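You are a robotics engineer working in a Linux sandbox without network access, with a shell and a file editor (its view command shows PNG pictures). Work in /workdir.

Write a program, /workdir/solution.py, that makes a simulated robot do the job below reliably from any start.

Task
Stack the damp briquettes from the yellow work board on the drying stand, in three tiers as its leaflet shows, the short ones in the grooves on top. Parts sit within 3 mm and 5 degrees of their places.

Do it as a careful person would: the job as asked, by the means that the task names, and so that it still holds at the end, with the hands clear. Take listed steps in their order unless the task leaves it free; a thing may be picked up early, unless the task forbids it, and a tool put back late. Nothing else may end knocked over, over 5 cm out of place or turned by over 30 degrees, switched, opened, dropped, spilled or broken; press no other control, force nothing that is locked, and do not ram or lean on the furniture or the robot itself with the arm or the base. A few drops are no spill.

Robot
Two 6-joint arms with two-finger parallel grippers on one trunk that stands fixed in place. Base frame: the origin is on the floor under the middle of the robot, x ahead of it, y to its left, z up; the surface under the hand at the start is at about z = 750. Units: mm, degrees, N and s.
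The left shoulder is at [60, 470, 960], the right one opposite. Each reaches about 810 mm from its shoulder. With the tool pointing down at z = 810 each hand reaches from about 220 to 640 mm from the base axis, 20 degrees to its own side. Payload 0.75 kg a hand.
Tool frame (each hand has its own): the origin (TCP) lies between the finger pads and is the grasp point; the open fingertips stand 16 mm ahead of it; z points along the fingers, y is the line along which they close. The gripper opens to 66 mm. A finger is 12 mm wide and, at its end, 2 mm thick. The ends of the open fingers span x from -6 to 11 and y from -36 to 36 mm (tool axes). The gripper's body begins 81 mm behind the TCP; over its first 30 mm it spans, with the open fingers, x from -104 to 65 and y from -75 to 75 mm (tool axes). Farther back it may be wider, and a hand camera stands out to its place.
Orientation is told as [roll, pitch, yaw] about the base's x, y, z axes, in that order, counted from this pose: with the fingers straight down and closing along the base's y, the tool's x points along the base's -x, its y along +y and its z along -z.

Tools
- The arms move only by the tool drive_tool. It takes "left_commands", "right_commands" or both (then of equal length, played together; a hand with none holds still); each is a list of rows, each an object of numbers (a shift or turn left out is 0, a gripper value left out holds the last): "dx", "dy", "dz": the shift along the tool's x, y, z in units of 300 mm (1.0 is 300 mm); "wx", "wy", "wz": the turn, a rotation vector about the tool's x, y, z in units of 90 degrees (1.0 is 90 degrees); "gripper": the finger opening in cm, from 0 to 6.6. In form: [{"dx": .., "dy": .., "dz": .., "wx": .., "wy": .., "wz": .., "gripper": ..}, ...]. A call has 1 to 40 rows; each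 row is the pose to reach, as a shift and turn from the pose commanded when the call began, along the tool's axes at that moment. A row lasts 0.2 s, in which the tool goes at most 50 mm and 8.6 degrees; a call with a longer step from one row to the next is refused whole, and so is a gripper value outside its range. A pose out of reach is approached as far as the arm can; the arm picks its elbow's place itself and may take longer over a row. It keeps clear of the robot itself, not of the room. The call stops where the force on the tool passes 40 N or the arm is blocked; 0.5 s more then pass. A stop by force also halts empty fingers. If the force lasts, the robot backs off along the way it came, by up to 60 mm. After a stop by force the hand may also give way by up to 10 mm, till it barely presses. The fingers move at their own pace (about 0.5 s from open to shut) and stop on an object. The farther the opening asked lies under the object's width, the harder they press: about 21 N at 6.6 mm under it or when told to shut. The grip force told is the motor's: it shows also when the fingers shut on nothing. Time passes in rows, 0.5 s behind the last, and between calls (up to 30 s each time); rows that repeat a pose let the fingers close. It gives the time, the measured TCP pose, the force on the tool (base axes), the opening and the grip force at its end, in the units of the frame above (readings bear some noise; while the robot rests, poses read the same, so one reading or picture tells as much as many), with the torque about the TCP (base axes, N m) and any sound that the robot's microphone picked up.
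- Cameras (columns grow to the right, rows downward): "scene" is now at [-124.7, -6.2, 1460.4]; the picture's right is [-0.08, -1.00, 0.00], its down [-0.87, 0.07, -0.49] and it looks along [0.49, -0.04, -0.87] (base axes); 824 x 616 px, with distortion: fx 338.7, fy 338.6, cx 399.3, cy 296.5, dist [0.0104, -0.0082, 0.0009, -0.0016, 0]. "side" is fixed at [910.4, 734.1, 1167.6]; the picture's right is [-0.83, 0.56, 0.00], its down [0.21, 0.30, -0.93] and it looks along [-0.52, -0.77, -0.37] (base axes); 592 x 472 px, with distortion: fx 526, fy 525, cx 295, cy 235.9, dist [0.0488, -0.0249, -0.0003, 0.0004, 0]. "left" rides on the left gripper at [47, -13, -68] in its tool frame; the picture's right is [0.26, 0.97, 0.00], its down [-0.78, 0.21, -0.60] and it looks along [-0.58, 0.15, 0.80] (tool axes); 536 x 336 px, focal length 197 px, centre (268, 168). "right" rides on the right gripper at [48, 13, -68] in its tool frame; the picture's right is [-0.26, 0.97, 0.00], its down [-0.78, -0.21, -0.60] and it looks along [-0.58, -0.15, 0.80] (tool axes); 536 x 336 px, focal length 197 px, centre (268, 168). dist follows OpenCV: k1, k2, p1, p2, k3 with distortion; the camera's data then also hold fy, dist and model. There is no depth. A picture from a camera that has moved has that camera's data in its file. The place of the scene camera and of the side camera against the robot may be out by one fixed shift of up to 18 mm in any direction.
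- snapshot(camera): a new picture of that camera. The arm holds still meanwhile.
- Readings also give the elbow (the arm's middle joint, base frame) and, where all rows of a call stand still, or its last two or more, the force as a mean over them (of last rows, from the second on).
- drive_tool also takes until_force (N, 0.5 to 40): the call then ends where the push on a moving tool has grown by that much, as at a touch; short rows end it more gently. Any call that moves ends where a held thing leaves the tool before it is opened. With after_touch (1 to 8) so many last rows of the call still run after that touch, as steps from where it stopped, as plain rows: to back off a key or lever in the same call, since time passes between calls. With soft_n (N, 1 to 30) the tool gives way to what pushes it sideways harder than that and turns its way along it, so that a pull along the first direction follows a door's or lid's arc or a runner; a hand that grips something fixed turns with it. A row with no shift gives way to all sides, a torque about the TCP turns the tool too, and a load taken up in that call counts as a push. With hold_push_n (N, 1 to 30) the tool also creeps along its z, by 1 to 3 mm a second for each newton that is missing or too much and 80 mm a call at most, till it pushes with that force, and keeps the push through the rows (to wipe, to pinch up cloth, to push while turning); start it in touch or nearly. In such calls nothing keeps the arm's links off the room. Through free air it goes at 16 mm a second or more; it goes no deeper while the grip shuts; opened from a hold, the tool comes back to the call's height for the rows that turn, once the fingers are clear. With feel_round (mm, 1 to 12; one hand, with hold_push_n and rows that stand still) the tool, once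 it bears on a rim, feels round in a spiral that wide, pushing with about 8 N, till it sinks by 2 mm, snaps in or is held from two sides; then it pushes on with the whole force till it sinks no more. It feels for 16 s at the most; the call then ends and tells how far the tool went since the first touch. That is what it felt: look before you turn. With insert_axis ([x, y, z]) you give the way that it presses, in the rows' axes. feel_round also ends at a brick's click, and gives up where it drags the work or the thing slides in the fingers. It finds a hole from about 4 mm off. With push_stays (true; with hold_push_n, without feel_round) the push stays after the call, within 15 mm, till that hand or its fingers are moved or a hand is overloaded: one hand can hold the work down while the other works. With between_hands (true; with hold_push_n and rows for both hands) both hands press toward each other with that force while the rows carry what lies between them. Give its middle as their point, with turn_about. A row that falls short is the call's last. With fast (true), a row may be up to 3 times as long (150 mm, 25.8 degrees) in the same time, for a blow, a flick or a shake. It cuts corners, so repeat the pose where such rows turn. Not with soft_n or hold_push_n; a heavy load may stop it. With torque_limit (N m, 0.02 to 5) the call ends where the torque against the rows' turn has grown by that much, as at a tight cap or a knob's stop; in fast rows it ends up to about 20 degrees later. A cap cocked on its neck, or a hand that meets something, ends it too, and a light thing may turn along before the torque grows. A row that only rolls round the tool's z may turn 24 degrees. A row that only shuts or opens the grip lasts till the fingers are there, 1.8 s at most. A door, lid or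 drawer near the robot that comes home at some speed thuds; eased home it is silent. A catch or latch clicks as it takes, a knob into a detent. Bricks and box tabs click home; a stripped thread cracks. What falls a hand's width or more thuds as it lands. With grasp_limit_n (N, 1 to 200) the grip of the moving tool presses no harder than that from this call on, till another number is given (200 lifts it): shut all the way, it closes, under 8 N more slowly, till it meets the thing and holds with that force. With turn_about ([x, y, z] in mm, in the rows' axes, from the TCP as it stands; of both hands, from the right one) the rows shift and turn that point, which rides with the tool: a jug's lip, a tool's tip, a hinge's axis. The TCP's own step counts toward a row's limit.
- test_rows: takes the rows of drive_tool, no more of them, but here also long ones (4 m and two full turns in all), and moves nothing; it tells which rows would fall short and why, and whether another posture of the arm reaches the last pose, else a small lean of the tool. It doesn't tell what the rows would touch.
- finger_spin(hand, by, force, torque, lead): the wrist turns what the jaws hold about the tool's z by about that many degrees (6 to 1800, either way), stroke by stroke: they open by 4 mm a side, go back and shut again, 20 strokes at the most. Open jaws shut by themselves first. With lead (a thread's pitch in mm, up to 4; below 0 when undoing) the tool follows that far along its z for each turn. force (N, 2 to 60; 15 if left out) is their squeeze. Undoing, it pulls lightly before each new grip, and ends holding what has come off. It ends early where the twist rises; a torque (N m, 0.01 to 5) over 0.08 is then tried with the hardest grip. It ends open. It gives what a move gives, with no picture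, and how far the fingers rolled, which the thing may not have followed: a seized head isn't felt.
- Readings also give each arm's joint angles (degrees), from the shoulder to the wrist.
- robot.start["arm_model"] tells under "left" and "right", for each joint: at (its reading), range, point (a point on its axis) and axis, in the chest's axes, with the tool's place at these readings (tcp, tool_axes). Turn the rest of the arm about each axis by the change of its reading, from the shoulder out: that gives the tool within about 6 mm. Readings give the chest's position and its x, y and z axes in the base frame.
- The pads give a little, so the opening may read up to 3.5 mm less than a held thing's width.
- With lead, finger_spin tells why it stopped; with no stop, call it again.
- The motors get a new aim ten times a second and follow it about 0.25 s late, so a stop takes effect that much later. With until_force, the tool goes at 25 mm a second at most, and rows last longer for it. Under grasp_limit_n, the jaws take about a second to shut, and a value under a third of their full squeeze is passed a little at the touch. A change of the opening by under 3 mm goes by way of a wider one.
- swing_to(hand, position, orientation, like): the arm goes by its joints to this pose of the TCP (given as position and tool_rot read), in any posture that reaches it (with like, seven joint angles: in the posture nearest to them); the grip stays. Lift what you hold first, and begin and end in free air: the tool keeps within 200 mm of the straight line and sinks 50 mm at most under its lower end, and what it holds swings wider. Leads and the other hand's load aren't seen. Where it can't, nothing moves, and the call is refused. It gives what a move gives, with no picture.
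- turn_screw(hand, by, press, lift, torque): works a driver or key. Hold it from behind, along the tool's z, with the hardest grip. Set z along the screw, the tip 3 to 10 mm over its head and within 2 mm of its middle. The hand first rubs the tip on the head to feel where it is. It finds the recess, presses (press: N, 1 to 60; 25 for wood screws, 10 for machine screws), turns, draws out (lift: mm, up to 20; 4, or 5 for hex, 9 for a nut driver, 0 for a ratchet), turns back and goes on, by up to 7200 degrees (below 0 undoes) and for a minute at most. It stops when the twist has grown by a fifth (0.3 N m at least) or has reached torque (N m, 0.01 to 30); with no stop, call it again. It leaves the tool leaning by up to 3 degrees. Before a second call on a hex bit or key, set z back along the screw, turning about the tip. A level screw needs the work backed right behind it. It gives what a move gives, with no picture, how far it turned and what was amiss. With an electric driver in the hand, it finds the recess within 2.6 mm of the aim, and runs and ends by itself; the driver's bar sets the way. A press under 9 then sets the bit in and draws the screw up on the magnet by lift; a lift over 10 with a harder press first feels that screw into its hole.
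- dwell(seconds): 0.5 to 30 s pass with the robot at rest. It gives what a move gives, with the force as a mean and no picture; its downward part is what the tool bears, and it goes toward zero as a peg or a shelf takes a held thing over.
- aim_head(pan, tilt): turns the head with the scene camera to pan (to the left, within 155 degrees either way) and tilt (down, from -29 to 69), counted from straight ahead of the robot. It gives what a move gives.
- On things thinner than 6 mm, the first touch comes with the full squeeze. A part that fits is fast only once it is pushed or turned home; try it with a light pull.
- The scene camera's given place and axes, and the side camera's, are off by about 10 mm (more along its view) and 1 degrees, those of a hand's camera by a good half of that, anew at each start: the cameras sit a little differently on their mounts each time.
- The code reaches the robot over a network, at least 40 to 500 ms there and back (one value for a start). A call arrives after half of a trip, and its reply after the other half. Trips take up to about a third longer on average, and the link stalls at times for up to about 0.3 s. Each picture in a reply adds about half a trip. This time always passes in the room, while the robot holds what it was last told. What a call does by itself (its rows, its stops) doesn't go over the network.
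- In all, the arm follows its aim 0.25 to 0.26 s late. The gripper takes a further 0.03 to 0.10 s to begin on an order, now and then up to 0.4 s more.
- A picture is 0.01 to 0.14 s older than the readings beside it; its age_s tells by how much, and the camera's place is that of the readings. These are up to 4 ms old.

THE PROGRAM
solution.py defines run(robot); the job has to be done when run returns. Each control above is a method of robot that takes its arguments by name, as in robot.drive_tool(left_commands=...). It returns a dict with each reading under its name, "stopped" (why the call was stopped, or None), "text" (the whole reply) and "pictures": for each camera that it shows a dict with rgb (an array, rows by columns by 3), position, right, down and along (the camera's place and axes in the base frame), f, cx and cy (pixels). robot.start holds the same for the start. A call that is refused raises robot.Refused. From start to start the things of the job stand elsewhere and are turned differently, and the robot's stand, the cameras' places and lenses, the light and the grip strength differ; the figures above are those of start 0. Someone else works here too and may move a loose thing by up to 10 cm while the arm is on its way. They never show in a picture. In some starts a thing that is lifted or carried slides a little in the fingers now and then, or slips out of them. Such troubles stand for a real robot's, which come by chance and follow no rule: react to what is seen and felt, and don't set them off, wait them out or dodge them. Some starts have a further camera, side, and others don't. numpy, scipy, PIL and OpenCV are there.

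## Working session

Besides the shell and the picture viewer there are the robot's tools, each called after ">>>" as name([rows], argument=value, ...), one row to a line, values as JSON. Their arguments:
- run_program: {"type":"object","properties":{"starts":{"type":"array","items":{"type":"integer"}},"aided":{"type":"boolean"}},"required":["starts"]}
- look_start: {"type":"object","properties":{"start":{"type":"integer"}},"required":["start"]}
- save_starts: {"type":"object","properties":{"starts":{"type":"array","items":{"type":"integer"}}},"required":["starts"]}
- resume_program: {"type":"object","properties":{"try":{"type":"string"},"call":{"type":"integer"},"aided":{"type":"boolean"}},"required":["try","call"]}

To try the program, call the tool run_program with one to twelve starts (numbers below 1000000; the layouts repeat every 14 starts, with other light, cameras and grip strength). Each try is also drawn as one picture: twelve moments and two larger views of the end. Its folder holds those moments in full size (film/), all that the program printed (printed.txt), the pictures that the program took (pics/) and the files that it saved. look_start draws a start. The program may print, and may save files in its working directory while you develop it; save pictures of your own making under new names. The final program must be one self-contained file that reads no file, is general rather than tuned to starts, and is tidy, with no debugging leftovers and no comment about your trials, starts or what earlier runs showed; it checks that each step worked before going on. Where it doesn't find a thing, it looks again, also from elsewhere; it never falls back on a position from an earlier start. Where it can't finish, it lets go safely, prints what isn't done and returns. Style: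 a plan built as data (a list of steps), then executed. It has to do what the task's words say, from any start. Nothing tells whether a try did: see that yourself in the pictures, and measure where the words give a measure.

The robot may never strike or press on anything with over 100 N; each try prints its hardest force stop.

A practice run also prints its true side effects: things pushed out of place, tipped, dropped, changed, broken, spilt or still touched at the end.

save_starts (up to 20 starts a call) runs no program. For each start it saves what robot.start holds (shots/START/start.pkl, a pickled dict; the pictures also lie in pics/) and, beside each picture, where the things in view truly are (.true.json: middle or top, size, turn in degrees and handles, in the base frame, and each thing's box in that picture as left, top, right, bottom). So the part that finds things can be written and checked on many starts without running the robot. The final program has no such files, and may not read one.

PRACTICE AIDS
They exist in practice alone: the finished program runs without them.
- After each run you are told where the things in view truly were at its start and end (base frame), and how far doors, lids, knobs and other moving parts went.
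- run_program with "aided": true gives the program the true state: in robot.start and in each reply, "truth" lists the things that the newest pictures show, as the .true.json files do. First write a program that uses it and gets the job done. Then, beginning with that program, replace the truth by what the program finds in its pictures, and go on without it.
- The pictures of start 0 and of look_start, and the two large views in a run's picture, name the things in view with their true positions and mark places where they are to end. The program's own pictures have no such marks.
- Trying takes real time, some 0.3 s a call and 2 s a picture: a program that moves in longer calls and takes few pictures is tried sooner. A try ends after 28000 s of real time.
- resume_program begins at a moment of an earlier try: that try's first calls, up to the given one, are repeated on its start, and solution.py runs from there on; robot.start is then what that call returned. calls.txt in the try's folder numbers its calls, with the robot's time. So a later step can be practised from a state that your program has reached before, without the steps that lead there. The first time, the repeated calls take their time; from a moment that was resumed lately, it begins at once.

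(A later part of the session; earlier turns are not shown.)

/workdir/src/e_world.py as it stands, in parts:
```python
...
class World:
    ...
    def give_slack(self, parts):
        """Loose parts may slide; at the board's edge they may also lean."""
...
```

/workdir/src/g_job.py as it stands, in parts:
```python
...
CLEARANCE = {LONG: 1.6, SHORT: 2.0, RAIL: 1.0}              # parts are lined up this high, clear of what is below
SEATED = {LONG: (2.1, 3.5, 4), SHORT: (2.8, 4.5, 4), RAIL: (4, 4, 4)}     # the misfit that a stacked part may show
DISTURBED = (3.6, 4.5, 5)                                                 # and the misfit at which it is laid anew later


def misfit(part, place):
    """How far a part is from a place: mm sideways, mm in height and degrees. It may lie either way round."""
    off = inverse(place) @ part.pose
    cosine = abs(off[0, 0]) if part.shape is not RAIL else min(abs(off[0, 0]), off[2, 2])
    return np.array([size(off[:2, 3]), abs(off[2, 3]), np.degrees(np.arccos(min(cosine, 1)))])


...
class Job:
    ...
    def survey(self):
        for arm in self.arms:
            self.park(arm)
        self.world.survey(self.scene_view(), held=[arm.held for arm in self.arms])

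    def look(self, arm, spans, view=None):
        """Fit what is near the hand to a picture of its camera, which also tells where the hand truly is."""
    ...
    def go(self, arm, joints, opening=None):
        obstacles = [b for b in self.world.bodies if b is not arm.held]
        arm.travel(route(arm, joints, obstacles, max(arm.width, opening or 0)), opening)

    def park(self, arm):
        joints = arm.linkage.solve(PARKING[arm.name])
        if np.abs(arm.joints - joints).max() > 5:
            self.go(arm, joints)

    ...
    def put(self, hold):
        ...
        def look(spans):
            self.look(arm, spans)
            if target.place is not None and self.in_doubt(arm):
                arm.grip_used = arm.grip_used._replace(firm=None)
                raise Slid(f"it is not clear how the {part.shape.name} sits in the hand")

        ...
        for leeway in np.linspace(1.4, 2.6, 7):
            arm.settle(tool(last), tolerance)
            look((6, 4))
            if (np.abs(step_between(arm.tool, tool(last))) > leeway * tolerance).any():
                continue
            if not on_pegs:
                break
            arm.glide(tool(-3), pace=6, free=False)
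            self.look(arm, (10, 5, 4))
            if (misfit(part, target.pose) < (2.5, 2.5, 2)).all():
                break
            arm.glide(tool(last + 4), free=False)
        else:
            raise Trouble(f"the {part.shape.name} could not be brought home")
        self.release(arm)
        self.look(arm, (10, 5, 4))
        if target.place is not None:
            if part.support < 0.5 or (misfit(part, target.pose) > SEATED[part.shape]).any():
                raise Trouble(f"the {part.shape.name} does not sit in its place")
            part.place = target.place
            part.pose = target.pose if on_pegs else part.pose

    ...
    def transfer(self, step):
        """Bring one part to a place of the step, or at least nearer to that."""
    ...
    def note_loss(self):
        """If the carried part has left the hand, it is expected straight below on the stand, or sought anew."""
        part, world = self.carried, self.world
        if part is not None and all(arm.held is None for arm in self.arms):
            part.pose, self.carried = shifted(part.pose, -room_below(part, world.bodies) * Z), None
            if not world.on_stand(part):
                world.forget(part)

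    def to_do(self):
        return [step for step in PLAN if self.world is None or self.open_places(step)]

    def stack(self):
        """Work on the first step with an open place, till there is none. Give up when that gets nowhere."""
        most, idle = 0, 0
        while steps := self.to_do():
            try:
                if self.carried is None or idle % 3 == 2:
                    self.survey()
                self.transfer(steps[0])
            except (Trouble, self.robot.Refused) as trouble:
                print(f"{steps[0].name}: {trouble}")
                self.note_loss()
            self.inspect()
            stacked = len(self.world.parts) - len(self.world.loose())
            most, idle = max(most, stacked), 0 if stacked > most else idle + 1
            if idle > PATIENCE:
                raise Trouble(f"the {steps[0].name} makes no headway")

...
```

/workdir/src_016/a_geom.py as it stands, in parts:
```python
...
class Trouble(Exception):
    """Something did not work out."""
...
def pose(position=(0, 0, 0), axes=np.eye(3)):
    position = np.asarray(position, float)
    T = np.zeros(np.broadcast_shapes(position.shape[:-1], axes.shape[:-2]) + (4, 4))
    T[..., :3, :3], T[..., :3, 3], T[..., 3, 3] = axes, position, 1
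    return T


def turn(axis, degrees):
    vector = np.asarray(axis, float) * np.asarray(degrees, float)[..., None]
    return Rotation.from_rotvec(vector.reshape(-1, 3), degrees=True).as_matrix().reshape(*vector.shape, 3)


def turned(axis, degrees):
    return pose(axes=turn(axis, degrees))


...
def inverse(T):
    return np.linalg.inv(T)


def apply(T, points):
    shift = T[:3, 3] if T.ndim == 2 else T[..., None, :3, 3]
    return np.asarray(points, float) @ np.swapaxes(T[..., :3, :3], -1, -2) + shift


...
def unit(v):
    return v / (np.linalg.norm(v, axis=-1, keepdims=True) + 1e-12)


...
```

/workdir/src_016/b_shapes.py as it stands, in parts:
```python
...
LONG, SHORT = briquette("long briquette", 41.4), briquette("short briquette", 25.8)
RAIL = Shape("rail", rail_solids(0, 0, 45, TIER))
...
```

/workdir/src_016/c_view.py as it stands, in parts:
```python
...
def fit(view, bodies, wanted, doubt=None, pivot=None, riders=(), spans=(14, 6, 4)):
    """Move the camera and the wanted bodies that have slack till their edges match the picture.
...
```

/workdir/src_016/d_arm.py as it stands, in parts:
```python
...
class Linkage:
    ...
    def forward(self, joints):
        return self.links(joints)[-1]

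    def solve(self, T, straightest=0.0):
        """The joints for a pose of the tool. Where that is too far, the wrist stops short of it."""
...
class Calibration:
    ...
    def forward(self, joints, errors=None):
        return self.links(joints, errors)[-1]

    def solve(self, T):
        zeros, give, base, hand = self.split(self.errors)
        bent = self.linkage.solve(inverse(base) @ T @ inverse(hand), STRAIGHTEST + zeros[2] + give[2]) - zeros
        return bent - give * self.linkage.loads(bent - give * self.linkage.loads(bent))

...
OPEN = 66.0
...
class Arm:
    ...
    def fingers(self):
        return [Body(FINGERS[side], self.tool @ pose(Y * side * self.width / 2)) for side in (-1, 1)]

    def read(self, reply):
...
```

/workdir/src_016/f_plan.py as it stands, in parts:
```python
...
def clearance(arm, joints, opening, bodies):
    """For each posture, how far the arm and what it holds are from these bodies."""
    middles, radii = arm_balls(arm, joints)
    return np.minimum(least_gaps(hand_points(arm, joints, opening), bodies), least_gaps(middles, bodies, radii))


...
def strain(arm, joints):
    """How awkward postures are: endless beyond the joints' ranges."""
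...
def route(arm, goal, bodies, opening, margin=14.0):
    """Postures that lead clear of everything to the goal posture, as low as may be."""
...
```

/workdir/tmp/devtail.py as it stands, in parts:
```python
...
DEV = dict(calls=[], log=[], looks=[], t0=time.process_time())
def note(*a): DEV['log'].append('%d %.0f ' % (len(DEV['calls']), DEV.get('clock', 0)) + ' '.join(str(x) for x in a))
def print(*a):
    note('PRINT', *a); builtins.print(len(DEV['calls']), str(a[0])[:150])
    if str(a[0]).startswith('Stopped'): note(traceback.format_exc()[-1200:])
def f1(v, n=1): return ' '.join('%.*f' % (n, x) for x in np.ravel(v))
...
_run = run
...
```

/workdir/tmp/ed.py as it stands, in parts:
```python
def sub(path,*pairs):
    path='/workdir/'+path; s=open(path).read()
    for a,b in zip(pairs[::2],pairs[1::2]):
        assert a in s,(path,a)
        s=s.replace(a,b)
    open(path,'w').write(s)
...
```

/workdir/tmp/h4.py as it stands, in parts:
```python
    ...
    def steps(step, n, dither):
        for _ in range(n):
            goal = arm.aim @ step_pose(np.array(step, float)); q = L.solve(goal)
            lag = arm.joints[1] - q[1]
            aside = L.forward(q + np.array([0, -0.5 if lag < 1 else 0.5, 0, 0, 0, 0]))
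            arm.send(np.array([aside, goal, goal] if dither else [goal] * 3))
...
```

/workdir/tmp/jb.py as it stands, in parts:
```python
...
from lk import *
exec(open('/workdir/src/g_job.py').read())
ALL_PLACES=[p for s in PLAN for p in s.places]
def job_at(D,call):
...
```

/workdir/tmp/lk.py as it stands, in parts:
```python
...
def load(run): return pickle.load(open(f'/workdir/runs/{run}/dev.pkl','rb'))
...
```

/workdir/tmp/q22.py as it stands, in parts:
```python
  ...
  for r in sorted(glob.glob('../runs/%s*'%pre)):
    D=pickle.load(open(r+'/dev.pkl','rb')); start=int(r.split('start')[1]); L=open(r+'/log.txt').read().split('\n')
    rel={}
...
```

```bash
cd /workdir/tmp; export OMP_NUM_THREADS=1; python3 - <<'E'
exec(open('ed.py').read())
sub('src/g_job.py','''        self.look(arm, (10, 5, 4))
        if target.place is not None:
            if part.support < 0.5 or (misfit(part, target.pose) > SEATED[part.shape]).any():
                raise Trouble(f"the {part.shape.name} does not sit in its place")
            part.place = target.place
            part.pose = target.pose if on_pegs else part.pose
''','''        view = self.look(arm, (10, 5, 4))
        if target.place is not None:
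            self.check_seat(arm, view, part, target)

    def check_seat(self, arm, view, part, target):
        """Count a part as stacked if it is seen in its place. A long one is measured again, as resting in its notches."""
        seated = part.support > 0.5 and (misfit(part, target.pose) < SEATED[part.shape]).all()
        if seated and part.shape is not SHORT:
            part.pose, part.place = target.pose, target.place
        if seated and part.shape is LONG:
            fit(view, self.world.bodies + arm.fingers(), self.world.give_slack([part]), spans=(10, 5, 4))
            seated = misfit(part, target.pose)[0] < CENTRED
        part.place = target.place if seated else None
        if not seated:
            raise Trouble(f"the {part.shape.name} does not sit in its place")
''','''SEATED = {LONG: (2.1, 3.5, 4), SHORT: (2.8, 4.5, 4), RAIL: (4, 4, 4)}     # the misfit that a stacked part may show
DISTURBED = (3.6, 4.5, 5)                                                 # and the misfit at which it is laid anew later
''','''SEATED = {LONG: (3.6, 3.5, 4), SHORT: (2.8, 4.5, 4), RAIL: (4, 4, 4)}     # the misfit that a part may show at first sight
CENTRED = 1.6                                               # mm that a long one may be off when it is measured closely
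DISTURBED = (3.2, 4.5, 5)                                   # the misfit at which a stacked briquette is laid anew
''')
E
ls ../runs/016_start71 ../runs/016_start71/film; ls ../runs/016_start71/pics | tail -4; python3 - <<'E'
import numpy as np
r=np.load('/workdir/tmp/q22.npy'); m=(r[:,11]==0)&(r[:,9]>25); e=np.hypot(*r[m,4:6].T); t=np.hypot(*r[m,6:8].T)
for lo,hi in((2,2.5),(2.5,2.8),(2.8,3.2),(3.2,3.6),(3.6,9)):
    k=(e>=lo)&(e<hi); print(lo,hi,k.sum(),dict(zip(*[x.tolist() for x in np.unique(t[k].round(1),return_counts=True)])))
np.set_printoptions(suppress=True,linewidth=170,precision=1)
print(r[m][(e>2.5)][:,:11])
E
```

```text
../runs/016_start71:
calls.txt
dev.pkl
film
film.png
log.txt
pics
printed.txt
solution.py

../runs/016_start71/film:
00_0s.png
01_59s.png
02_129s.png
03_192s.png
04_273s.png
05_386s.png
06_555s.png
07_641s.png
08_746s.png
09_896s.png
10_1087s.png
11_1189s.png
648_left.json
648_left.png
651_left.json
651_left.png
2 2.5 96 {0.0: 4, 1.0: 21, 1.4: 27, 2.0: 18, 2.2: 25, 3.2: 1}
2.5 2.8 34 {0.0: 1, 1.0: 4, 1.4: 5, 2.0: 8, 2.2: 10, 3.0: 4, 3.2: 2}
2.8 3.2 20 {1.0: 1, 2.2: 13, 3.0: 2, 3.2: 3, 4.0: 1}
3.2 3.6 12 {1.0: 3, 2.2: 6, 3.0: 3}
3.6 9 4 {3.2: 1, 4.0: 3}
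[[ 56.  193.  -81.  101.5   1.7   1.9   0.    2.    0.9  34.8   0. ]
 [ 56.  316.   27.  101.5  -2.   -1.8  -1.   -1.    0.7  26.2   0. ]
 [ 56.  325.   27.  101.5  -2.3  -1.2  -1.   -1.    1.   29.4   0. ]
 [ 56.  365.   81.  157.5   0.6   3.    1.    3.    0.9  70.    0. ]
 [ 59.  191.  -81.  101.5   0.4   2.5   0.    3.    0.8  38.8   0. ]
 [ 59.  194.  -81.  101.5   0.3   2.6   0.    3.    0.8  30.4   0. ]
 [ 59.  198.  -81.  101.5   0.4   2.9   0.    3.    0.9  30.8   0. ]
 [ 59.  201.  -81.  101.5   0.1   3.3   0.    3.    0.9  47.8   0. ]
 [ 59.  214.  -81.  101.5   0.2   3.6   0.    3.    0.9  51.    0. ]
 [ 59.  221.  -81.  101.5   0.3   3.2   0.    3.    0.8  69.    0. ]
 [ 59.  504.   81.  157.5   1.   -2.6   1.   -2.    0.9  40.    2. ]
 [ 59.  548.   81.  157.5   2.1  -1.5   1.   -2.    0.9  46.    3. ]
 [ 60.  122.   81.   45.5   0.2   2.7   0.    1.    0.9  46.    0. ]
 [ 60.  500.   81.   45.5   1.8   1.8   0.    2.    0.9  27.4   0. ]
 [ 60.  654.   81.  157.5   1.    2.5   1.    2.    1.   27.    3. ]
 [ 61.  332.   81.  157.5  -0.3  -3.1   1.   -3.    0.9  82.    0. ]
 [ 61.  334.   81.  157.5  -0.   -3.8   1.   -3.    0.9  73.    0. ]
 [ 62.  100.   81.   45.5   0.1   3.    0.    1.    0.8  31.    0. ]
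 [ 62.  105.   81.   45.5   0.2   3.4   0.    1.    0.7  29.    0. ]
 [ 62.  109.   81.   45.5   0.3   3.5   0.    1.    0.7  26.    0. ]
 [ 62.  253.   81.  101.5  -0.1  -2.6   1.   -2.    0.9  48.2   0. ]
 [ 62.  256.   81.  101.5   0.2  -2.9   1.   -2.    0.8  42.2   0. ]
 [ 62.  259.   81.  101.5   0.2  -3.    1.   -2.    0.9  56.6   0. ]
 [ 62.  275.   81.  101.5   0.3  -2.9   1.   -2.    1.   26.6   0. ]
 [ 62.  289.   81.  101.5   0.2  -2.9   1.   -2.    1.   27.2   0. ]
 [ 62.  405.   81.  157.5  -0.6  -2.4   0.   -2.    0.9  53.2   0. ]
 [ 62.  455.   81.  157.5  -1.1  -2.4   0.   -2.    0.8  40.    0. ]
 [ 62.  474.   81.  157.5  -1.1  -2.4   0.   -2.    0.9  54.    0. ]
 [ 62.  477.   81.  157.5  -0.9  -2.4   0.   -2.    1.   56.8   1. ]
 [ 62.  492.   81.  157.5   0.6  -2.7   0.   -2.    0.9  53.    1. ]
 [ 62.  497.   81.  157.5   0.6  -2.6   0.   -2.    0.9  54.6   1. ]
 [ 62.  500.  -27.  157.5  -2.8   0.2  -1.    0.    1.   25.2   2. ]
 [ 63.  471.  -27.  157.5  -2.8  -0.8  -3.    0.    0.9  41.6   1. ]
 [ 63.  536.  -27.  157.5  -2.6  -0.4  -3.    0.    1.   25.4   3. ]
 [ 66.  151.  -27.   45.5  -0.9  -2.5  -1.    0.    1.   46.    0. ]
 [ 66.  216.   81.  101.5  -2.6   0.2  -1.    1.    0.9  27.2   0. ]
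 [ 66.  233.  -27.  101.5  -0.1   2.8   0.    1.    0.8  30.    0. ]
 [ 66.  238.   81.  101.5  -2.7   0.4  -1.    1.    0.8  40.4   0. ]
 [ 67.  114.  -27.   45.5  -0.6  -3.4  -1.   -2.    0.8  36.    0. ]
 [ 67.  119.  -27.   45.5  -0.8  -3.4  -1.   -2.    0.8  33.    0. ]
 [ 68.  200.  -81.  101.5   0.5   4.    0.    4.    0.7  34.6   0. ]
 [ 68.  205.  -81.  101.5   0.9   4.    0.    4.    0.7  28.8   0. ]
 [ 68.  208.  -81.  101.5   0.6   4.2   0.    4.    0.8  48.6   0. ]
 [ 68.  214.  -81.  101.5   0.1   2.8   0.    4.    0.8  69.2   0. ]
 [ 69.  513.  -27.  157.5  -2.9   0.7  -2.    1.    1.   31.    2. ]
 [ 71.  419.   27.  101.5  -1.2  -3.2  -1.    0.    0.8  39.6   0. ]
 [ 71.  425.  -27.  157.5  -0.3  -2.6   1.   -3.    0.9  60.2   0. ]
 [ 71.  427.  -27.  157.5  -0.3  -2.8   1.   -3.    1.   71.2   0. ]
 [ 71.  597.   81.  157.5   2.5   0.4   3.    0.    1.   26.    2. ]
 [ 74.  179.  -27.   45.5  -0.6   2.5   0.    0.    0.9  36.    0. ]
 [ 79.  244.   27.   45.5  -1.3   2.3  -1.    2.    0.8  31.    0. ]
 [ 79.  248.   27.   45.5  -1.4   2.5  -1.    2.    0.8  29.    0. ]
 [ 79.  251.   27.   45.5  -1.3   2.5  -1.    2.    0.9  29.    0. ]
 [ 82.  462.  -27.  157.5   2.   -1.6   2.   -1.    0.7  27.    0. ]
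 [ 82.  469.  -27.  157.5   1.9  -1.9   2.   -1.    0.9  30.6   0. ]
 [ 82.  525.   27.  157.5   1.1  -3.2   1.   -2.    0.6  51.    0. ]
 [ 82.  531.   27.  157.5   1.   -2.6   1.   -2.    0.7  38.    0. ]
 [ 82.  533.   27.  157.5   1.8  -2.9   1.   -2.    0.9  25.8   0. ]
 [ 82.  538.   27.  157.5   1.2  -3.    1.   -2.    0.9  27.6   0. ]
 [ 82.  565.   27.  157.5   0.8  -3.1   1.   -2.    0.8  37.6   0. ]
 [ 82.  570.   27.  157.5   0.7  -2.6   1.   -3.    0.9  26.2   0. ]
 [ 82.  573.   27.  157.5   0.4  -2.9   1.   -2.    0.7  57.    1. ]
 [ 82.  573.  -81.  157.5  -2.7  -0.6  -1.   -1.    0.8  28.8   1. ]
 [ 82.  587.   27.  157.5   0.2  -2.8   1.   -2.    0.8  27.    1. ]
 [ 82.  593.   27.  157.5   0.1  -2.9   1.   -2.    0.9  35.4   2. ]
 [ 82.  610.   27.  157.5   1.   -2.8   1.   -2.    0.6  40.    2. ]
 [ 82.  638.   27.  157.5   1.1  -2.9   1.   -2.    0.6  42.    2. ]
 [ 82.  641.   27.  157.5   0.9  -2.9   1.   -2.    0.5  40.    2. ]
 [ 82.  644.   81.  157.5   2.3   1.1   2.    1.    0.9  56.    3. ]
 [ 82.  644.   27.  157.5   1.2  -2.8   1.   -2.    0.7  41.    3. ]]
```

View /workdir/runs/016_start71/film.png

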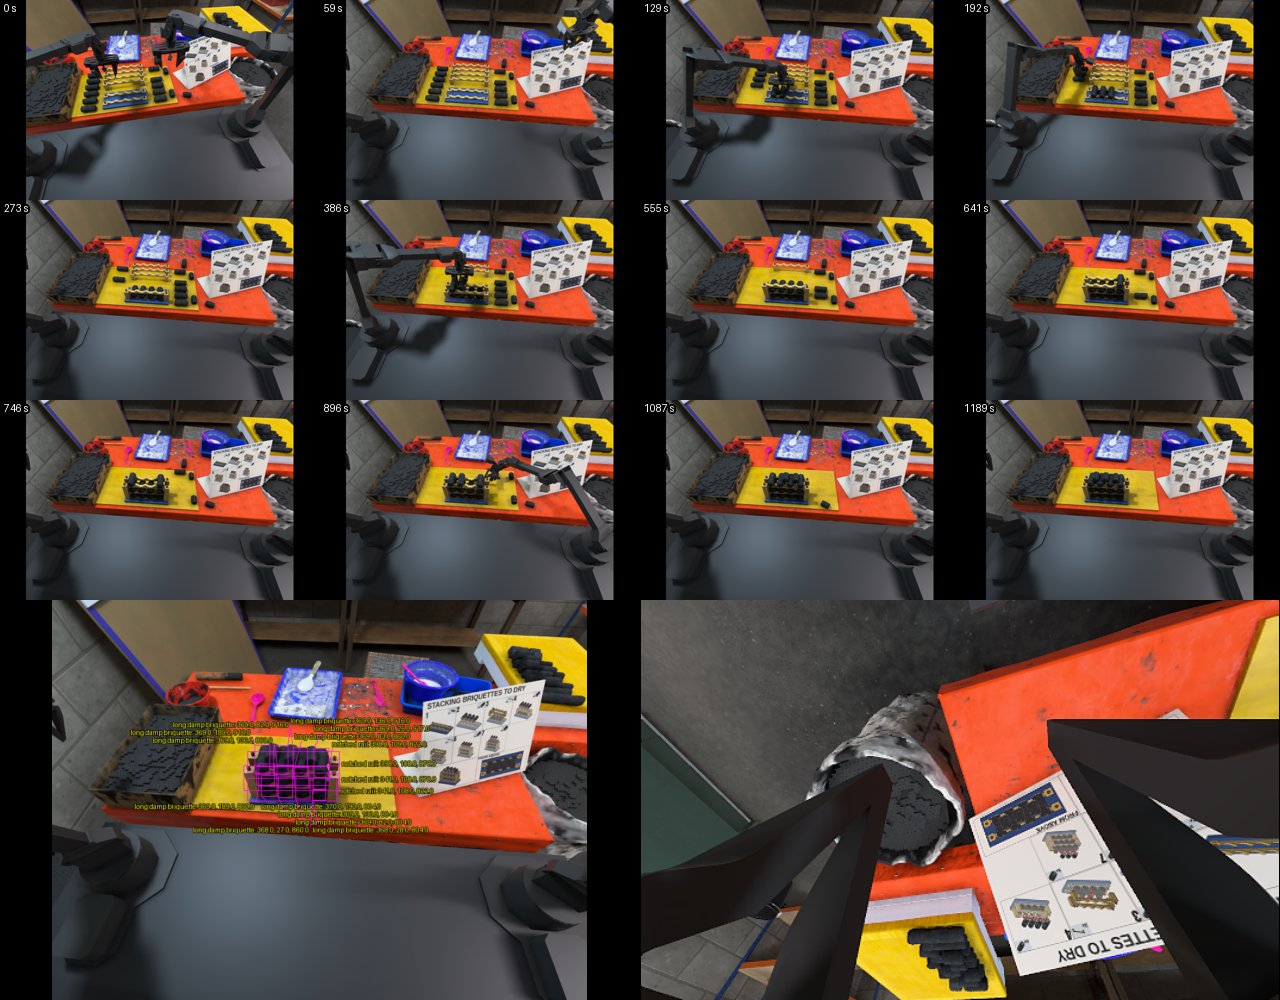

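```bash
cd /workdir/runs; grep -H -E "PRINT|STOP" 01[56]*/log.txt | grep -v "All briq" | grep -v "016_start75.*does not show" | sed 's/\/log.txt//' | cut -c1-150; for r in 016*; do echo -n "$r $(tail -1 $r/log.txt | cut -d' ' -f1,2) $(grep SURVEY $r/log.txt | tail -1 | awk '{print $NF}'); "; done
```

```text
015_start56:256 514 STOP stopped in row 7 (left hand): the held thing left the tool; the commanded pose is now the measured one ['554 117 1016', '-1 -
015_start56:258 517 PRINT second pair of rails: the left arm was stopped: stopped in row 7 (left hand): the held thing left the tool; the commanded po
015_start56:357 708 PRINT third tier: the long briquette does not sit in its place
015_start57:456 808 PRINT outer grooves: it is not clear how the short briquette sits in the hand
015_start58:207 335 PRINT second tier: the long briquette does not sit in its place
015_start58:460 768 PRINT outer grooves: the right arm has no free way
015_start58:521 870 PRINT outer grooves: it is not clear how the short briquette sits in the hand
015_start60:453 973 STOP stopped in row 13 (right hand): the held thing left the tool; the commanded pose is now the measured one ['256 616 1083', '0 
015_start60:455 975 PRINT third tier: the right arm was stopped: stopped in row 13 (right hand): the held thing left the tool; the commanded pose is n
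015_start60:486 1077 PRINT third tier: the left arm did not get where it was sent
015_start60:494 1114 PRINT third tier: the left hand's picture does not show what was expected
015_start61:326 567 PRINT third tier: the long briquette does not sit in its place
015_start66:163 315 PRINT second tier: the right hand's picture does not show what was expected
015_start67:331 526 PRINT third tier: the long briquette does not sit in its place
015_start68:208 360 PRINT a long briquette has been pushed out of its place
015_start68:461 816 PRINT third tier: the long briquette is not where it seemed to be
016_start71:419 800 PRINT third tier: the long briquette does not sit in its place
016_start71:570 1117 PRINT outer grooves: it is not clear how the short briquette sits in the hand
016_start79:228 410 PRINT second tier: the long briquette does not sit in its place
016_start81:436 730 PRINT third tier: the long briquette does not sit in its place
016_start81:498 835 PRINT outer grooves: it is not clear how the short briquette sits in the hand
016_start82:189 343 PRINT second tier: the long briquette does not sit in its place
016_start82:498 914 PRINT third tier: the long briquette is not where it seemed to be
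016_start82:525 964 PRINT third tier: the long briquette does not sit in its place
016_start82:596 1098 PRINT outer grooves: the right arm has no free way
016_start82:610 1137 PRINT outer grooves: it is not clear how the short briquette sits in the hand
016_start83:541 915 PRINT outer grooves: it is not clear how the short briquette sits in the hand
016_start70 530 1073 109; 016_start71 607 1189 160; 016_start73 573 940 105; 016_start74 675 1253 195; 016_start75 618 1111 153; 016_start77 550 1067 116; 016_start78 544 960 115; 016_start79 524 954 121; 016_start80 512 904 105; 016_start81 573 955 113; 016_start82 646 1223 133; 016_start83 576 976 125; 
```

```bash
cd /workdir/runs; awk '$1>=586 && $1<=612' 016_start82/log.txt | cut -c1-190; awk '$1>=534 && $1<=543' 016_start83/log.txt | cut -c1-190;  awk '$1>=480 && $1<=496' 015_start60/log.txt | cut -c1-190
```

```text
586 1082     drive r 16 miss -0.5 0.9 -0.3 -0.1 -0.3 0.1 dq 8.27 20.19 -68.40 9.76 36.48 13.28 err 0.21 0.05 -0.05 -0.33 -0.11 0.12 F 8 11 1
587 1082   fit#436 step -0.2 0.3 -0.5 -0.0 0.0 0.0 | bo100/51 RA91/14 RA100/13 LO84/50 LO81/27 SH100/8 0.5s
587 1082    inhand 76/49 at 53.0 -0.8 211.2 | 3.8 -0.0 4.6 axis 0.001 -1.000 -0.000 up -0.00 0.00 -1.00 w 54.3
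588 1084     drive r 4 miss 0.2 -0.1 0.6 0.1 -0.5 0.1 dq -0.23 0.08 4.54 0.51 -4.49 -0.93 err 0.07 -0.32 0.49 -0.26 -0.55 -0.09 F 1 1 2
589 1085     drive r 1 miss 0.1 -0.1 0.8 -0.0 -0.1 -0.1 dq -0.03 0.37 0.16 0.18 -0.15 0.00 err 0.02 -0.08 -0.02 -0.10 0.05 0.09 F 0 0 2
590 1085   fit#437 step 0.2 -0.1 0.0 -0.0 0.0 0.0 | bo100/40 RA93/11 LO40/13 LO73/55 SH58/13 0.3s
590 1085    inhand 76/49 at 54.4 0.2 183.7 | 3.8 -0.0 4.6 axis 0.001 -1.000 -0.000 up -0.00 0.00 -1.00 w 54.3
591 1088    grip (62.3,) 62.2 0.1
592 1090     drive r 6 miss 0.0 0.6 1.0 -0.1 -0.1 -0.2 dq -0.69 -2.43 -3.12 -0.07 5.58 0.25 err 0.10 0.14 -0.46 -0.19 0.28 0.30 F 1 3 -3
593 1090   fit#438 step 0.2 -0.1 -0.5 0.0 0.0 0.0 | bo100/59 RA85/13 LO100/27 LO93/48 LO94/35 sh73/27 SH81/16 0.5s
593 1090 PLACED SH 0.5 -0.0 1.2 0.8d lags -0.05 -0.21 -0.35 -0.24 0.10 0.02 0.27 0.03 -0.04 0.01 0.20 0.20
595 1098     drive r 27 miss -1.2 0.4 0.8 -0.1 -0.4 -0.4 dq -92.76 -58.42 52.56 -8.76 16.15 0.84 err -0.27 -0.44 0.21 0.18 -0.14 0.16 F 3 -3 2
595 1098 SCENE
596 1098 SURVEY [0, 1, 0] cpu 112
596 1098 TAKE right short 564 -245 776 hd -1  z -0.00 -0.21 -0.98 grip 0.0 2.5 6.7 q 28 71 35 -11 82 118
596 1098 PRINT outer grooves: the right arm has no free way
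596 1098 SCENE
597 1098 SURVEY [0, 1, 0] cpu 119
597 1098 TAKE right short 564 -245 776 hd -1  z -0.01 -0.31 -0.95 grip 0.0 2.5 6.7 q 30 76 26 -16 89 -61
599 1115     drive r 24 miss -0.4 3.7 -0.1 0.2 -0.2 0.2 dq 71.74 86.77 -78.37 -15.60 3.25 -22.08 err 0.31 0.48 -0.98 0.09 0.29 0.07 F -4 -2 2
600 1115   fit#443 step -0.2 0.2 0.4 -0.0 0.0 -0.0 | st100/11 bo100/90 sh100/60 0.1s
601 1118     drive r 5 miss 0.6 0.9 1.5 0.3 -0.1 0.5 dq -1.14 1.89 3.41 -0.02 -5.11 0.70 err 0.01 -0.25 0.16 0.10 -0.26 -0.40 F 0 0 2
602 1118   fit#448 step -0.0 -0.0 0.0 0.0 -0.0 0.0 | bo100/73 sh99/70 0.1s
603 1120     drive r 5 miss 0.2 0.2 2.2 -0.1 -0.2 0.1 dq -0.79 -0.14 6.31 -0.18 -5.80 1.20 err 0.08 -0.31 0.22 -0.21 -0.05 0.02 F 2 1 2
604 1121     drive r 1 miss -0.3 -0.1 -0.5 0.0 -0.1 0.0 dq -0.15 0.38 0.16 0.17 -0.34 0.00 err 0.01 -0.23 0.55 -0.02 -0.40 0.09 F -4 -1 2
605 1123    grip (0, 16) 54.3 16.1
606 1125     drive r 4 miss -0.9 -0.9 -2.5 -0.2 0.4 -0.1 dq -0.01 -2.35 -1.12 0.01 3.35 -0.90 err -0.03 0.31 -0.08 -0.01 0.21 0.01 F 1 1 -5
607 1125   fit#449 step -0.1 -0.1 -0.1 -0.0 0.0 0.0 | bo100/69 0.0s
607 1125    inhand 98/55 at 303.9 193.3 45.4 | 3.3 0.1 5.4 axis -0.000 -1.000 -0.000 up -0.21 0.00 -0.98 w 54.3
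607 1125 PUT right short 370 115 940 hd -0 place z 0.00 0.54 -0.84 grip 0.1 2.1 6.0 q 56 60 30 19 65 138
609 1137     drive r 32 miss -1.1 0.8 1.1 0.0 0.1 0.2 dq 26.36 -13.23 -1.76 33.88 -21.92 201.87 err 0.10 0.19 -0.57 0.04 0.41 0.06 F 1 1 2
610 1137   fit#451 step 0.1 0.2 0.4 -0.1 -0.0 -0.0 | bo100/43 RA96/49 RA97/47 LO75/20 LO82/22 LO62/40 SH86/9 SH72/29 LO89/44 0.6s
610 1137    grain moved
610 1137    inhand 72/31 at -55.1 -1.0 211.9 | 3.3 0.1 5.4 axis -0.000 -1.000 -0.000 up -0.21 0.00 -0.98 w 54.3
610 1137 PRINT outer grooves: it is not clear how the short briquette sits in the hand
612 1147     drive r 32 miss 0.6 -0.5 0.5 -0.1 -0.3 -0.1 dq -96.19 -72.96 71.64 -18.46 26.56 -180.71 err -0.10 -0.03 -0.07 0.12 -0.19 0.02 F 2 -2 1
612 1147 SCENE
534 905    grip (0, 16) 54.3 15.4
535 907     drive r 5 miss -1.4 -0.2 -1.8 -0.1 0.5 0.1 dq 0.00 -6.36 -0.63 4.89 6.80 -5.18 err 0.02 0.33 -0.01 0.33 0.11 -0.37 F -0 1 -4
536 907   fit#348 step -0.1 -0.2 -0.1 0.0 -0.0 0.1 | bo86/37 0.0s
536 907    inhand 89/36 at 406.5 -3.6 36.8 | 3.8 -0.0 6.0 axis -0.000 -1.000 0.000 up -0.21 0.00 -0.98 w 54.3
537 909     drive r 6 miss 0.4 -0.5 -1.5 -0.1 -0.0 0.0 dq 0.00 -9.29 -2.57 3.65 11.72 -4.16 err -0.09 0.27 0.08 -0.17 -0.35 0.06 F 0 1 -5
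538 909   fit#350 step -0.1 -0.1 -0.1 0.0 -0.0 0.0 | bo83/41 0.0s
538 909    inhand 91/34 at 407.1 -3.1 85.4 | 3.8 -0.0 6.0 axis -0.000 -1.000 -0.000 up -0.21 0.00 -0.98 w 54.3
538 909 PUT right short 333 127 940 hd -0 place z 0.00 0.54 -0.84 grip -0.0 2.5 6.7 q 61 52 46 19 55 144
540 915     drive r 21 miss -1.5 1.0 3.7 0.3 -0.3 0.1 dq 32.33 42.64 -86.23 26.17 25.32 116.34 err 0.20 -0.26 -0.15 -0.14 0.03 0.09 F 6 9 0
541 915   fit#352 step -0.1 0.1 0.1 -0.0 0.0 -0.0 | bo100/40 RA96/49 RA96/42 LO100/27 LO100/10 LO81/37 LO100/19 SH81/33 SH90/9 0.4s
541 915    inhand 58/16 at -55.2 -1.0 214.5 | 3.8 -0.0 6.0 axis -0.000 -1.000 0.000 up -0.21 0.00 -0.98 w 54.3
541 915 PRINT outer grooves: it is not clear how the short briquette sits in the hand
541 915 PUT right short 464 -8 776 hd -0  z 0.00 0.21 -0.98 grip -0.0 2.5 6.7 q 46 69 40 9 64 -47
543 925     drive r 32 miss 1.2 0.0 2.2 0.3 -0.1 -0.2 dq -14.78 15.35 -2.76 -8.71 7.63 -192.23 err -0.12 -0.18 -0.05 0.14 -0.03 0.08 F 0 1 2
480 1052     drive r 26 miss -1.2 0.3 0.2 -0.3 0.1 -0.2 dq -77.22 -57.70 19.54 -14.37 28.41 83.87 err 0.12 -0.28 0.18 -0.30 -0.02 0.28 F 3 -3 2
480 1052 SCENE
481 1052   fit#318 step 0.0 0.0 0.0 0.0 0.0 0.0 | sh100/26 sh100/19 sh100/26 lo100/35 0.0s
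481 1052   fit#319 step 0.0 0.0 0.0 0.0 0.0 0.0 | sh60/15 sh50/14 sh50/12 sh20/10 sh67/12 sh28/18 sh33/24 sh33/12 lo33/15 0.1s
481 1052 SURVEY [1, 3, 0] cpu 140
481 1052 TAKE left long  381 -166 777 hd 151  z 0.62 -0.34 -0.70 grip 6.2 0.0 0.8 q -73 75 38 49 39 110
483 1073     drive l 38 miss -3.3 -4.0 11.2 0.1 -0.4 -0.1 dq -113.38 70.81 -39.19 53.50 -54.46 64.85 err -0.54 -0.46 -1.30 -0.98 1.55 1.53 F 1 -1 2
484 1073   fit#320 step 0.6 -0.2 -0.5 0.0 0.1 -0.0 | st98/108 bo100/36 RA100/34 LO94/16 sh98/55 lo99/80 0.2s
486 1077 PRINT third tier: the left arm did not get where it was sent
488 1088     drive l 39 miss -1.4 0.1 -2.9 0.2 0.2 0.4 dq 113.05 -72.27 44.11 -51.03 53.35 -68.72 err -0.01 -0.20 0.72 0.28 -0.48 -0.40 F 3 2 0
488 1088 SCENE
489 1088   fit#325 step 0.0 0.0 0.0 0.0 0.0 0.0 | sh100/25 sh100/20 sh100/26 lo100/33 0.0s
489 1088   fit#326 step 0.0 0.0 0.0 0.0 0.0 0.0 | sh64/14 sh51/11 sh30/13 sh27/14 sh75/12 sh50/22 sh48/18 sh43/19 sh24/17 0.0s
489 1088 SURVEY [1, 3, 0] cpu 151
489 1088 TAKE left long  381 -166 776 hd 151  z 0.62 -0.34 -0.71 grip -15.8 0.0 6.2 q -74 73 41 48 39 -71
491 1110     drive l 38 miss -1.3 -0.3 -2.2 -0.0 0.1 -0.5 dq -114.39 68.80 -38.39 51.74 -53.07 -114.30 err -0.03 0.05 0.34 0.15 -0.59 -0.02 F -1 -0 3
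492 1110   fit#327 step 0.2 -0.2 -0.3 0.1 -0.0 0.1 | st89/115 bo49/69 RA94/18 LO100/23 sh96/27 lo98/57 0.4s
493 1114     drive l 5 miss 1.4 2.2 -3.6 0.2 0.2 0.0 dq 2.42 6.29 -7.03 -0.86 -0.99 2.57 err 0.25 0.09 0.46 0.02 -0.42 -0.14 F -2 7 2
494 1114   fit#332 step 0.1 -0.2 0.0 0.0 0.0 0.1 | st58/91 bo28/69 RA71/8 sh95/19 sh100/12 lo98/45 0.4s
494 1114   fit#333 step 0.4 -0.4 -0.4 0.2 0.1 0.2 | st58/95 bo32/68 RA76/8 sh95/19 sh100/13 lo96/45 0.4s
494 1114 PRINT third tier: the left hand's picture does not show what was expected
496 1126     drive l 39 miss 0.8 0.8 -0.8 0.1 0.0 0.0 dq 111.76 -75.03 43.91 -51.33 55.54 112.28 err -0.03 0.16 0.02 0.08 -0.24 -0.02 F 4 2 2
496 1126 SCENE
```

```bash
cd /workdir/tmp; export OMP_NUM_THREADS=1; python3 - <<'E'
exec(open('ed.py').read())
sub('src/g_job.py','''        most, idle = 0, 0
        while steps := self.to_do():
            try:
                if self.carried is None or idle % 3 == 2:
                    self.survey()
                self.transfer(steps[0])
            except (Trouble, self.robot.Refused) as trouble:
                print(f"{steps[0].name}: {trouble}")
                self.note_loss()
''','''        most = idle = troubles = 0
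        while steps := self.to_do():
            try:
                if self.carried is None or troubles % 3 == 2:
                    self.survey()
                self.transfer(steps[0])
                troubles = 0
            except (Trouble, self.robot.Refused) as trouble:
                print(f"{steps[0].name}: {trouble}")
                self.note_loss()
                troubles += 1
''')
E
cat > hook_side.py <<'E'
def side_view(job, arm):
    S = job.world.stand.pose; side = 1 if arm.name == 'left' else -1
    point = apply(S, (0, 0, 180)) + Y * side * 54; cams = []
    for az in (-12, 0, 12):
        for el in (8, 14, 20, 26):
            d = turn(Z, az) @ np.array([0, -side * np.cos(np.radians(el)), -np.sin(np.radians(el))])
            r = unit(np.cross(d, Z)); A = np.array([r, np.cross(d, r), d]).T
            for dist in (150, 180):
                for roll in range(0, 360, 20):
                    for off in (-20, -10, 0, 10):
                        cams.append((pose(point - d * dist, A) @ turned(Z, roll) @ turned(X, off), el / 8 + abs(az) / 10 + (dist - 150) / 30 + abs(off + 10) / 10))
    tools = np.array([c for c, _ in cams]) @ inverse(arm.mount); joints = arm.calibration.solve(tools)
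    cost = strain(arm, joints) + np.array([k for _, k in cams])
    ok = np.isfinite(cost); cost[np.flatnonzero(ok)[clearance(arm, joints[ok], OPEN, job.world.bodies) < 26]] = np.inf
    if not np.isfinite(cost.min()): raise Trouble('no side view')
    return joints[cost.argmin()]
def HOOK(rec):
    _run(rec); job = DEV['job']; S = job.world.stand.pose
    if job.to_do(): return
    for arm in job.arms:
        try:
            job.go(arm, side_view(job, arm), OPEN); job.look(arm, (10, 5, 4))
            note('SIDE', arm.name, ' ; '.join('%s %.1fd %.0f/%.0f' % (f1((inverse(S) @ p.pose - p.place)[:3, 3]), misfit(p, S @ p.place)[2], 100 * p.support, p.seen) for p in job.world.parts if p.shape is SHORT))
        except Trouble as t: note('SIDE', t)
        try: job.park(arm)
        except Trouble as t: note('SIDE', t)
E
cat ../build.py; cat jb.py
```

```text
import sys,glob
src='\n\n'.join(open(f).read().strip('\n')+'\n' for f in ['src/%s.py'%m for m in ('a_geom','b_shapes','c_view','c2_search','d_arm','e_world','f_plan','g_job')])
if 'final' not in sys.argv:
    src+=open('tmp/devtail.py').read()
    for a in sys.argv[1:]: src+='\n'+open(a).read()
open('solution.py','w').write(src); compile(src,'solution.py','exec'); print(src.count('\n'),'lines')
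# offline Job from a logged state: job=job_at(run, call)
from lk import *
exec(open('/workdir/src/g_job.py').read())
ALL_PLACES=[p for s in PLAN for p in s.places]
def job_at(D,call):
    class R: start=D['start']; Refused=Exception
    job=Job(R); s=D['end'] if call is None else D['states'][max(k for k in D['states'] if k<=call)]
    def body(n,T,i,extra): return Body(SH[n],np.array(T),None if i is None else ALL_PLACES[i])
    w=job.world=World.__new__(World); job.eye=s['eye']; w.mirages=[]; w.last_seen={s:[] for s in COUNTS}
    w.stand,w.board,w.table,w.platform=[body(*b) for b in s['fixed']]; w.clutter=[body(*b) for b in s['clutter']]; w.parts=[body(*b) for b in s['parts']]
    for a,d in zip(job.arms,s['arms']):
        a.calibration.errors,a.calibration.doubt,a.lags,a.mount,a.aim,a.joints,a.width=(d[k] for k in ('errors','doubt','lags','mount','aim','joints','width'))
    for a in job.arms: a.lags=LAGS.copy()
    return job
```

```bash
cd /workdir/tmp; export OMP_NUM_THREADS=1; cat > p12.py <<'E'
from jb import *
exec(open('hook_side.py').read())
for run in ('016_start70','016_start73','016_start74','016_start79'):
    job=job_at(load(run),None)
    for arm in job.arms:
        try:
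            q=side_view(job,arm); T=arm.calibration.forward(q); r=route(arm,q,job.world.bodies,OPEN); print(run,arm.name,q.round(),T[:3,3].round(),(T@arm.mount)[:3,2].round(2))
        except Trouble as t: print(run,arm.name,t)
E
python3 p12.py; cd ..; python3 build.py tmp/hook_side.py; cp -r src src_017
```

```text
016_start70 left no side view
016_start70 right no side view
016_start73 left no side view
016_start73 right no side view
016_start74 left no side view
016_start74 right no side view
016_start79 left no side view
016_start79 right no side view
1920 lines
```

```bash
cd /workdir/tmp; export OMP_NUM_THREADS=1; sed -i 's/for dist in (150, 180)/for dist in (150, 180, 210)/; s/for el in (8, 14, 20, 26)/for el in (8, 14, 20, 26, 32)/; s/for off in (-20, -10, 0, 10)/for off in (-30, -20, -10, 0, 10, 20, 30)/; s/abs(off + 10) \/ 10/abs(off) \/ 20/' hook_side.py; python3 p12.py
```

```text
016_start70 left no side view
016_start70 right no side view
016_start73 left no side view
016_start73 right no side view
016_start74 left no side view
016_start74 right no side view
016_start79 left no side view
016_start79 right no side view
```

```bash
cd /workdir/tmp; export OMP_NUM_THREADS=1; sed -i 's/bodies) < 26/bodies) < 24/' hook_side.py; python3 p12.py; cd ..; python3 build.py tmp/hook_side.py
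```

```text
016_start70 left [-15.   5. 121. -57.  56. 126.] [300. 272. 948.] [ 0.   -0.99 -0.14]
016_start70 right [ 54.  28.  82.  25.  46. -64.] [297.  -6. 962.] [ 0.    0.94 -0.34]
016_start73 left [ -7.   8. 114. -41.  73. 110.] [321. 310. 956.] [ 0.   -0.97 -0.24]
016_start73 right [ 61.  31.  78.   9.  34. -59.] [325.  25. 968.] [ 0.    0.94 -0.34]
016_start74 left [-15.  34.  85. -54.  81.  90.] [422. 193. 956.] [-0.   -0.99 -0.14]
016_start74 right [ 31.  38.  74.  51.  67. -89.] [ 425. -117.  953.] [ 0.    0.99 -0.14]
016_start79 left [-32.  18. 101. -51.  60.  87.] [346. 179. 963.] [ 0.   -0.97 -0.24]
016_start79 right [ 45.  15.  99.  29.  47. -77.] [345. -87. 967.] [-0.    0.94 -0.34]
1920 lines
```

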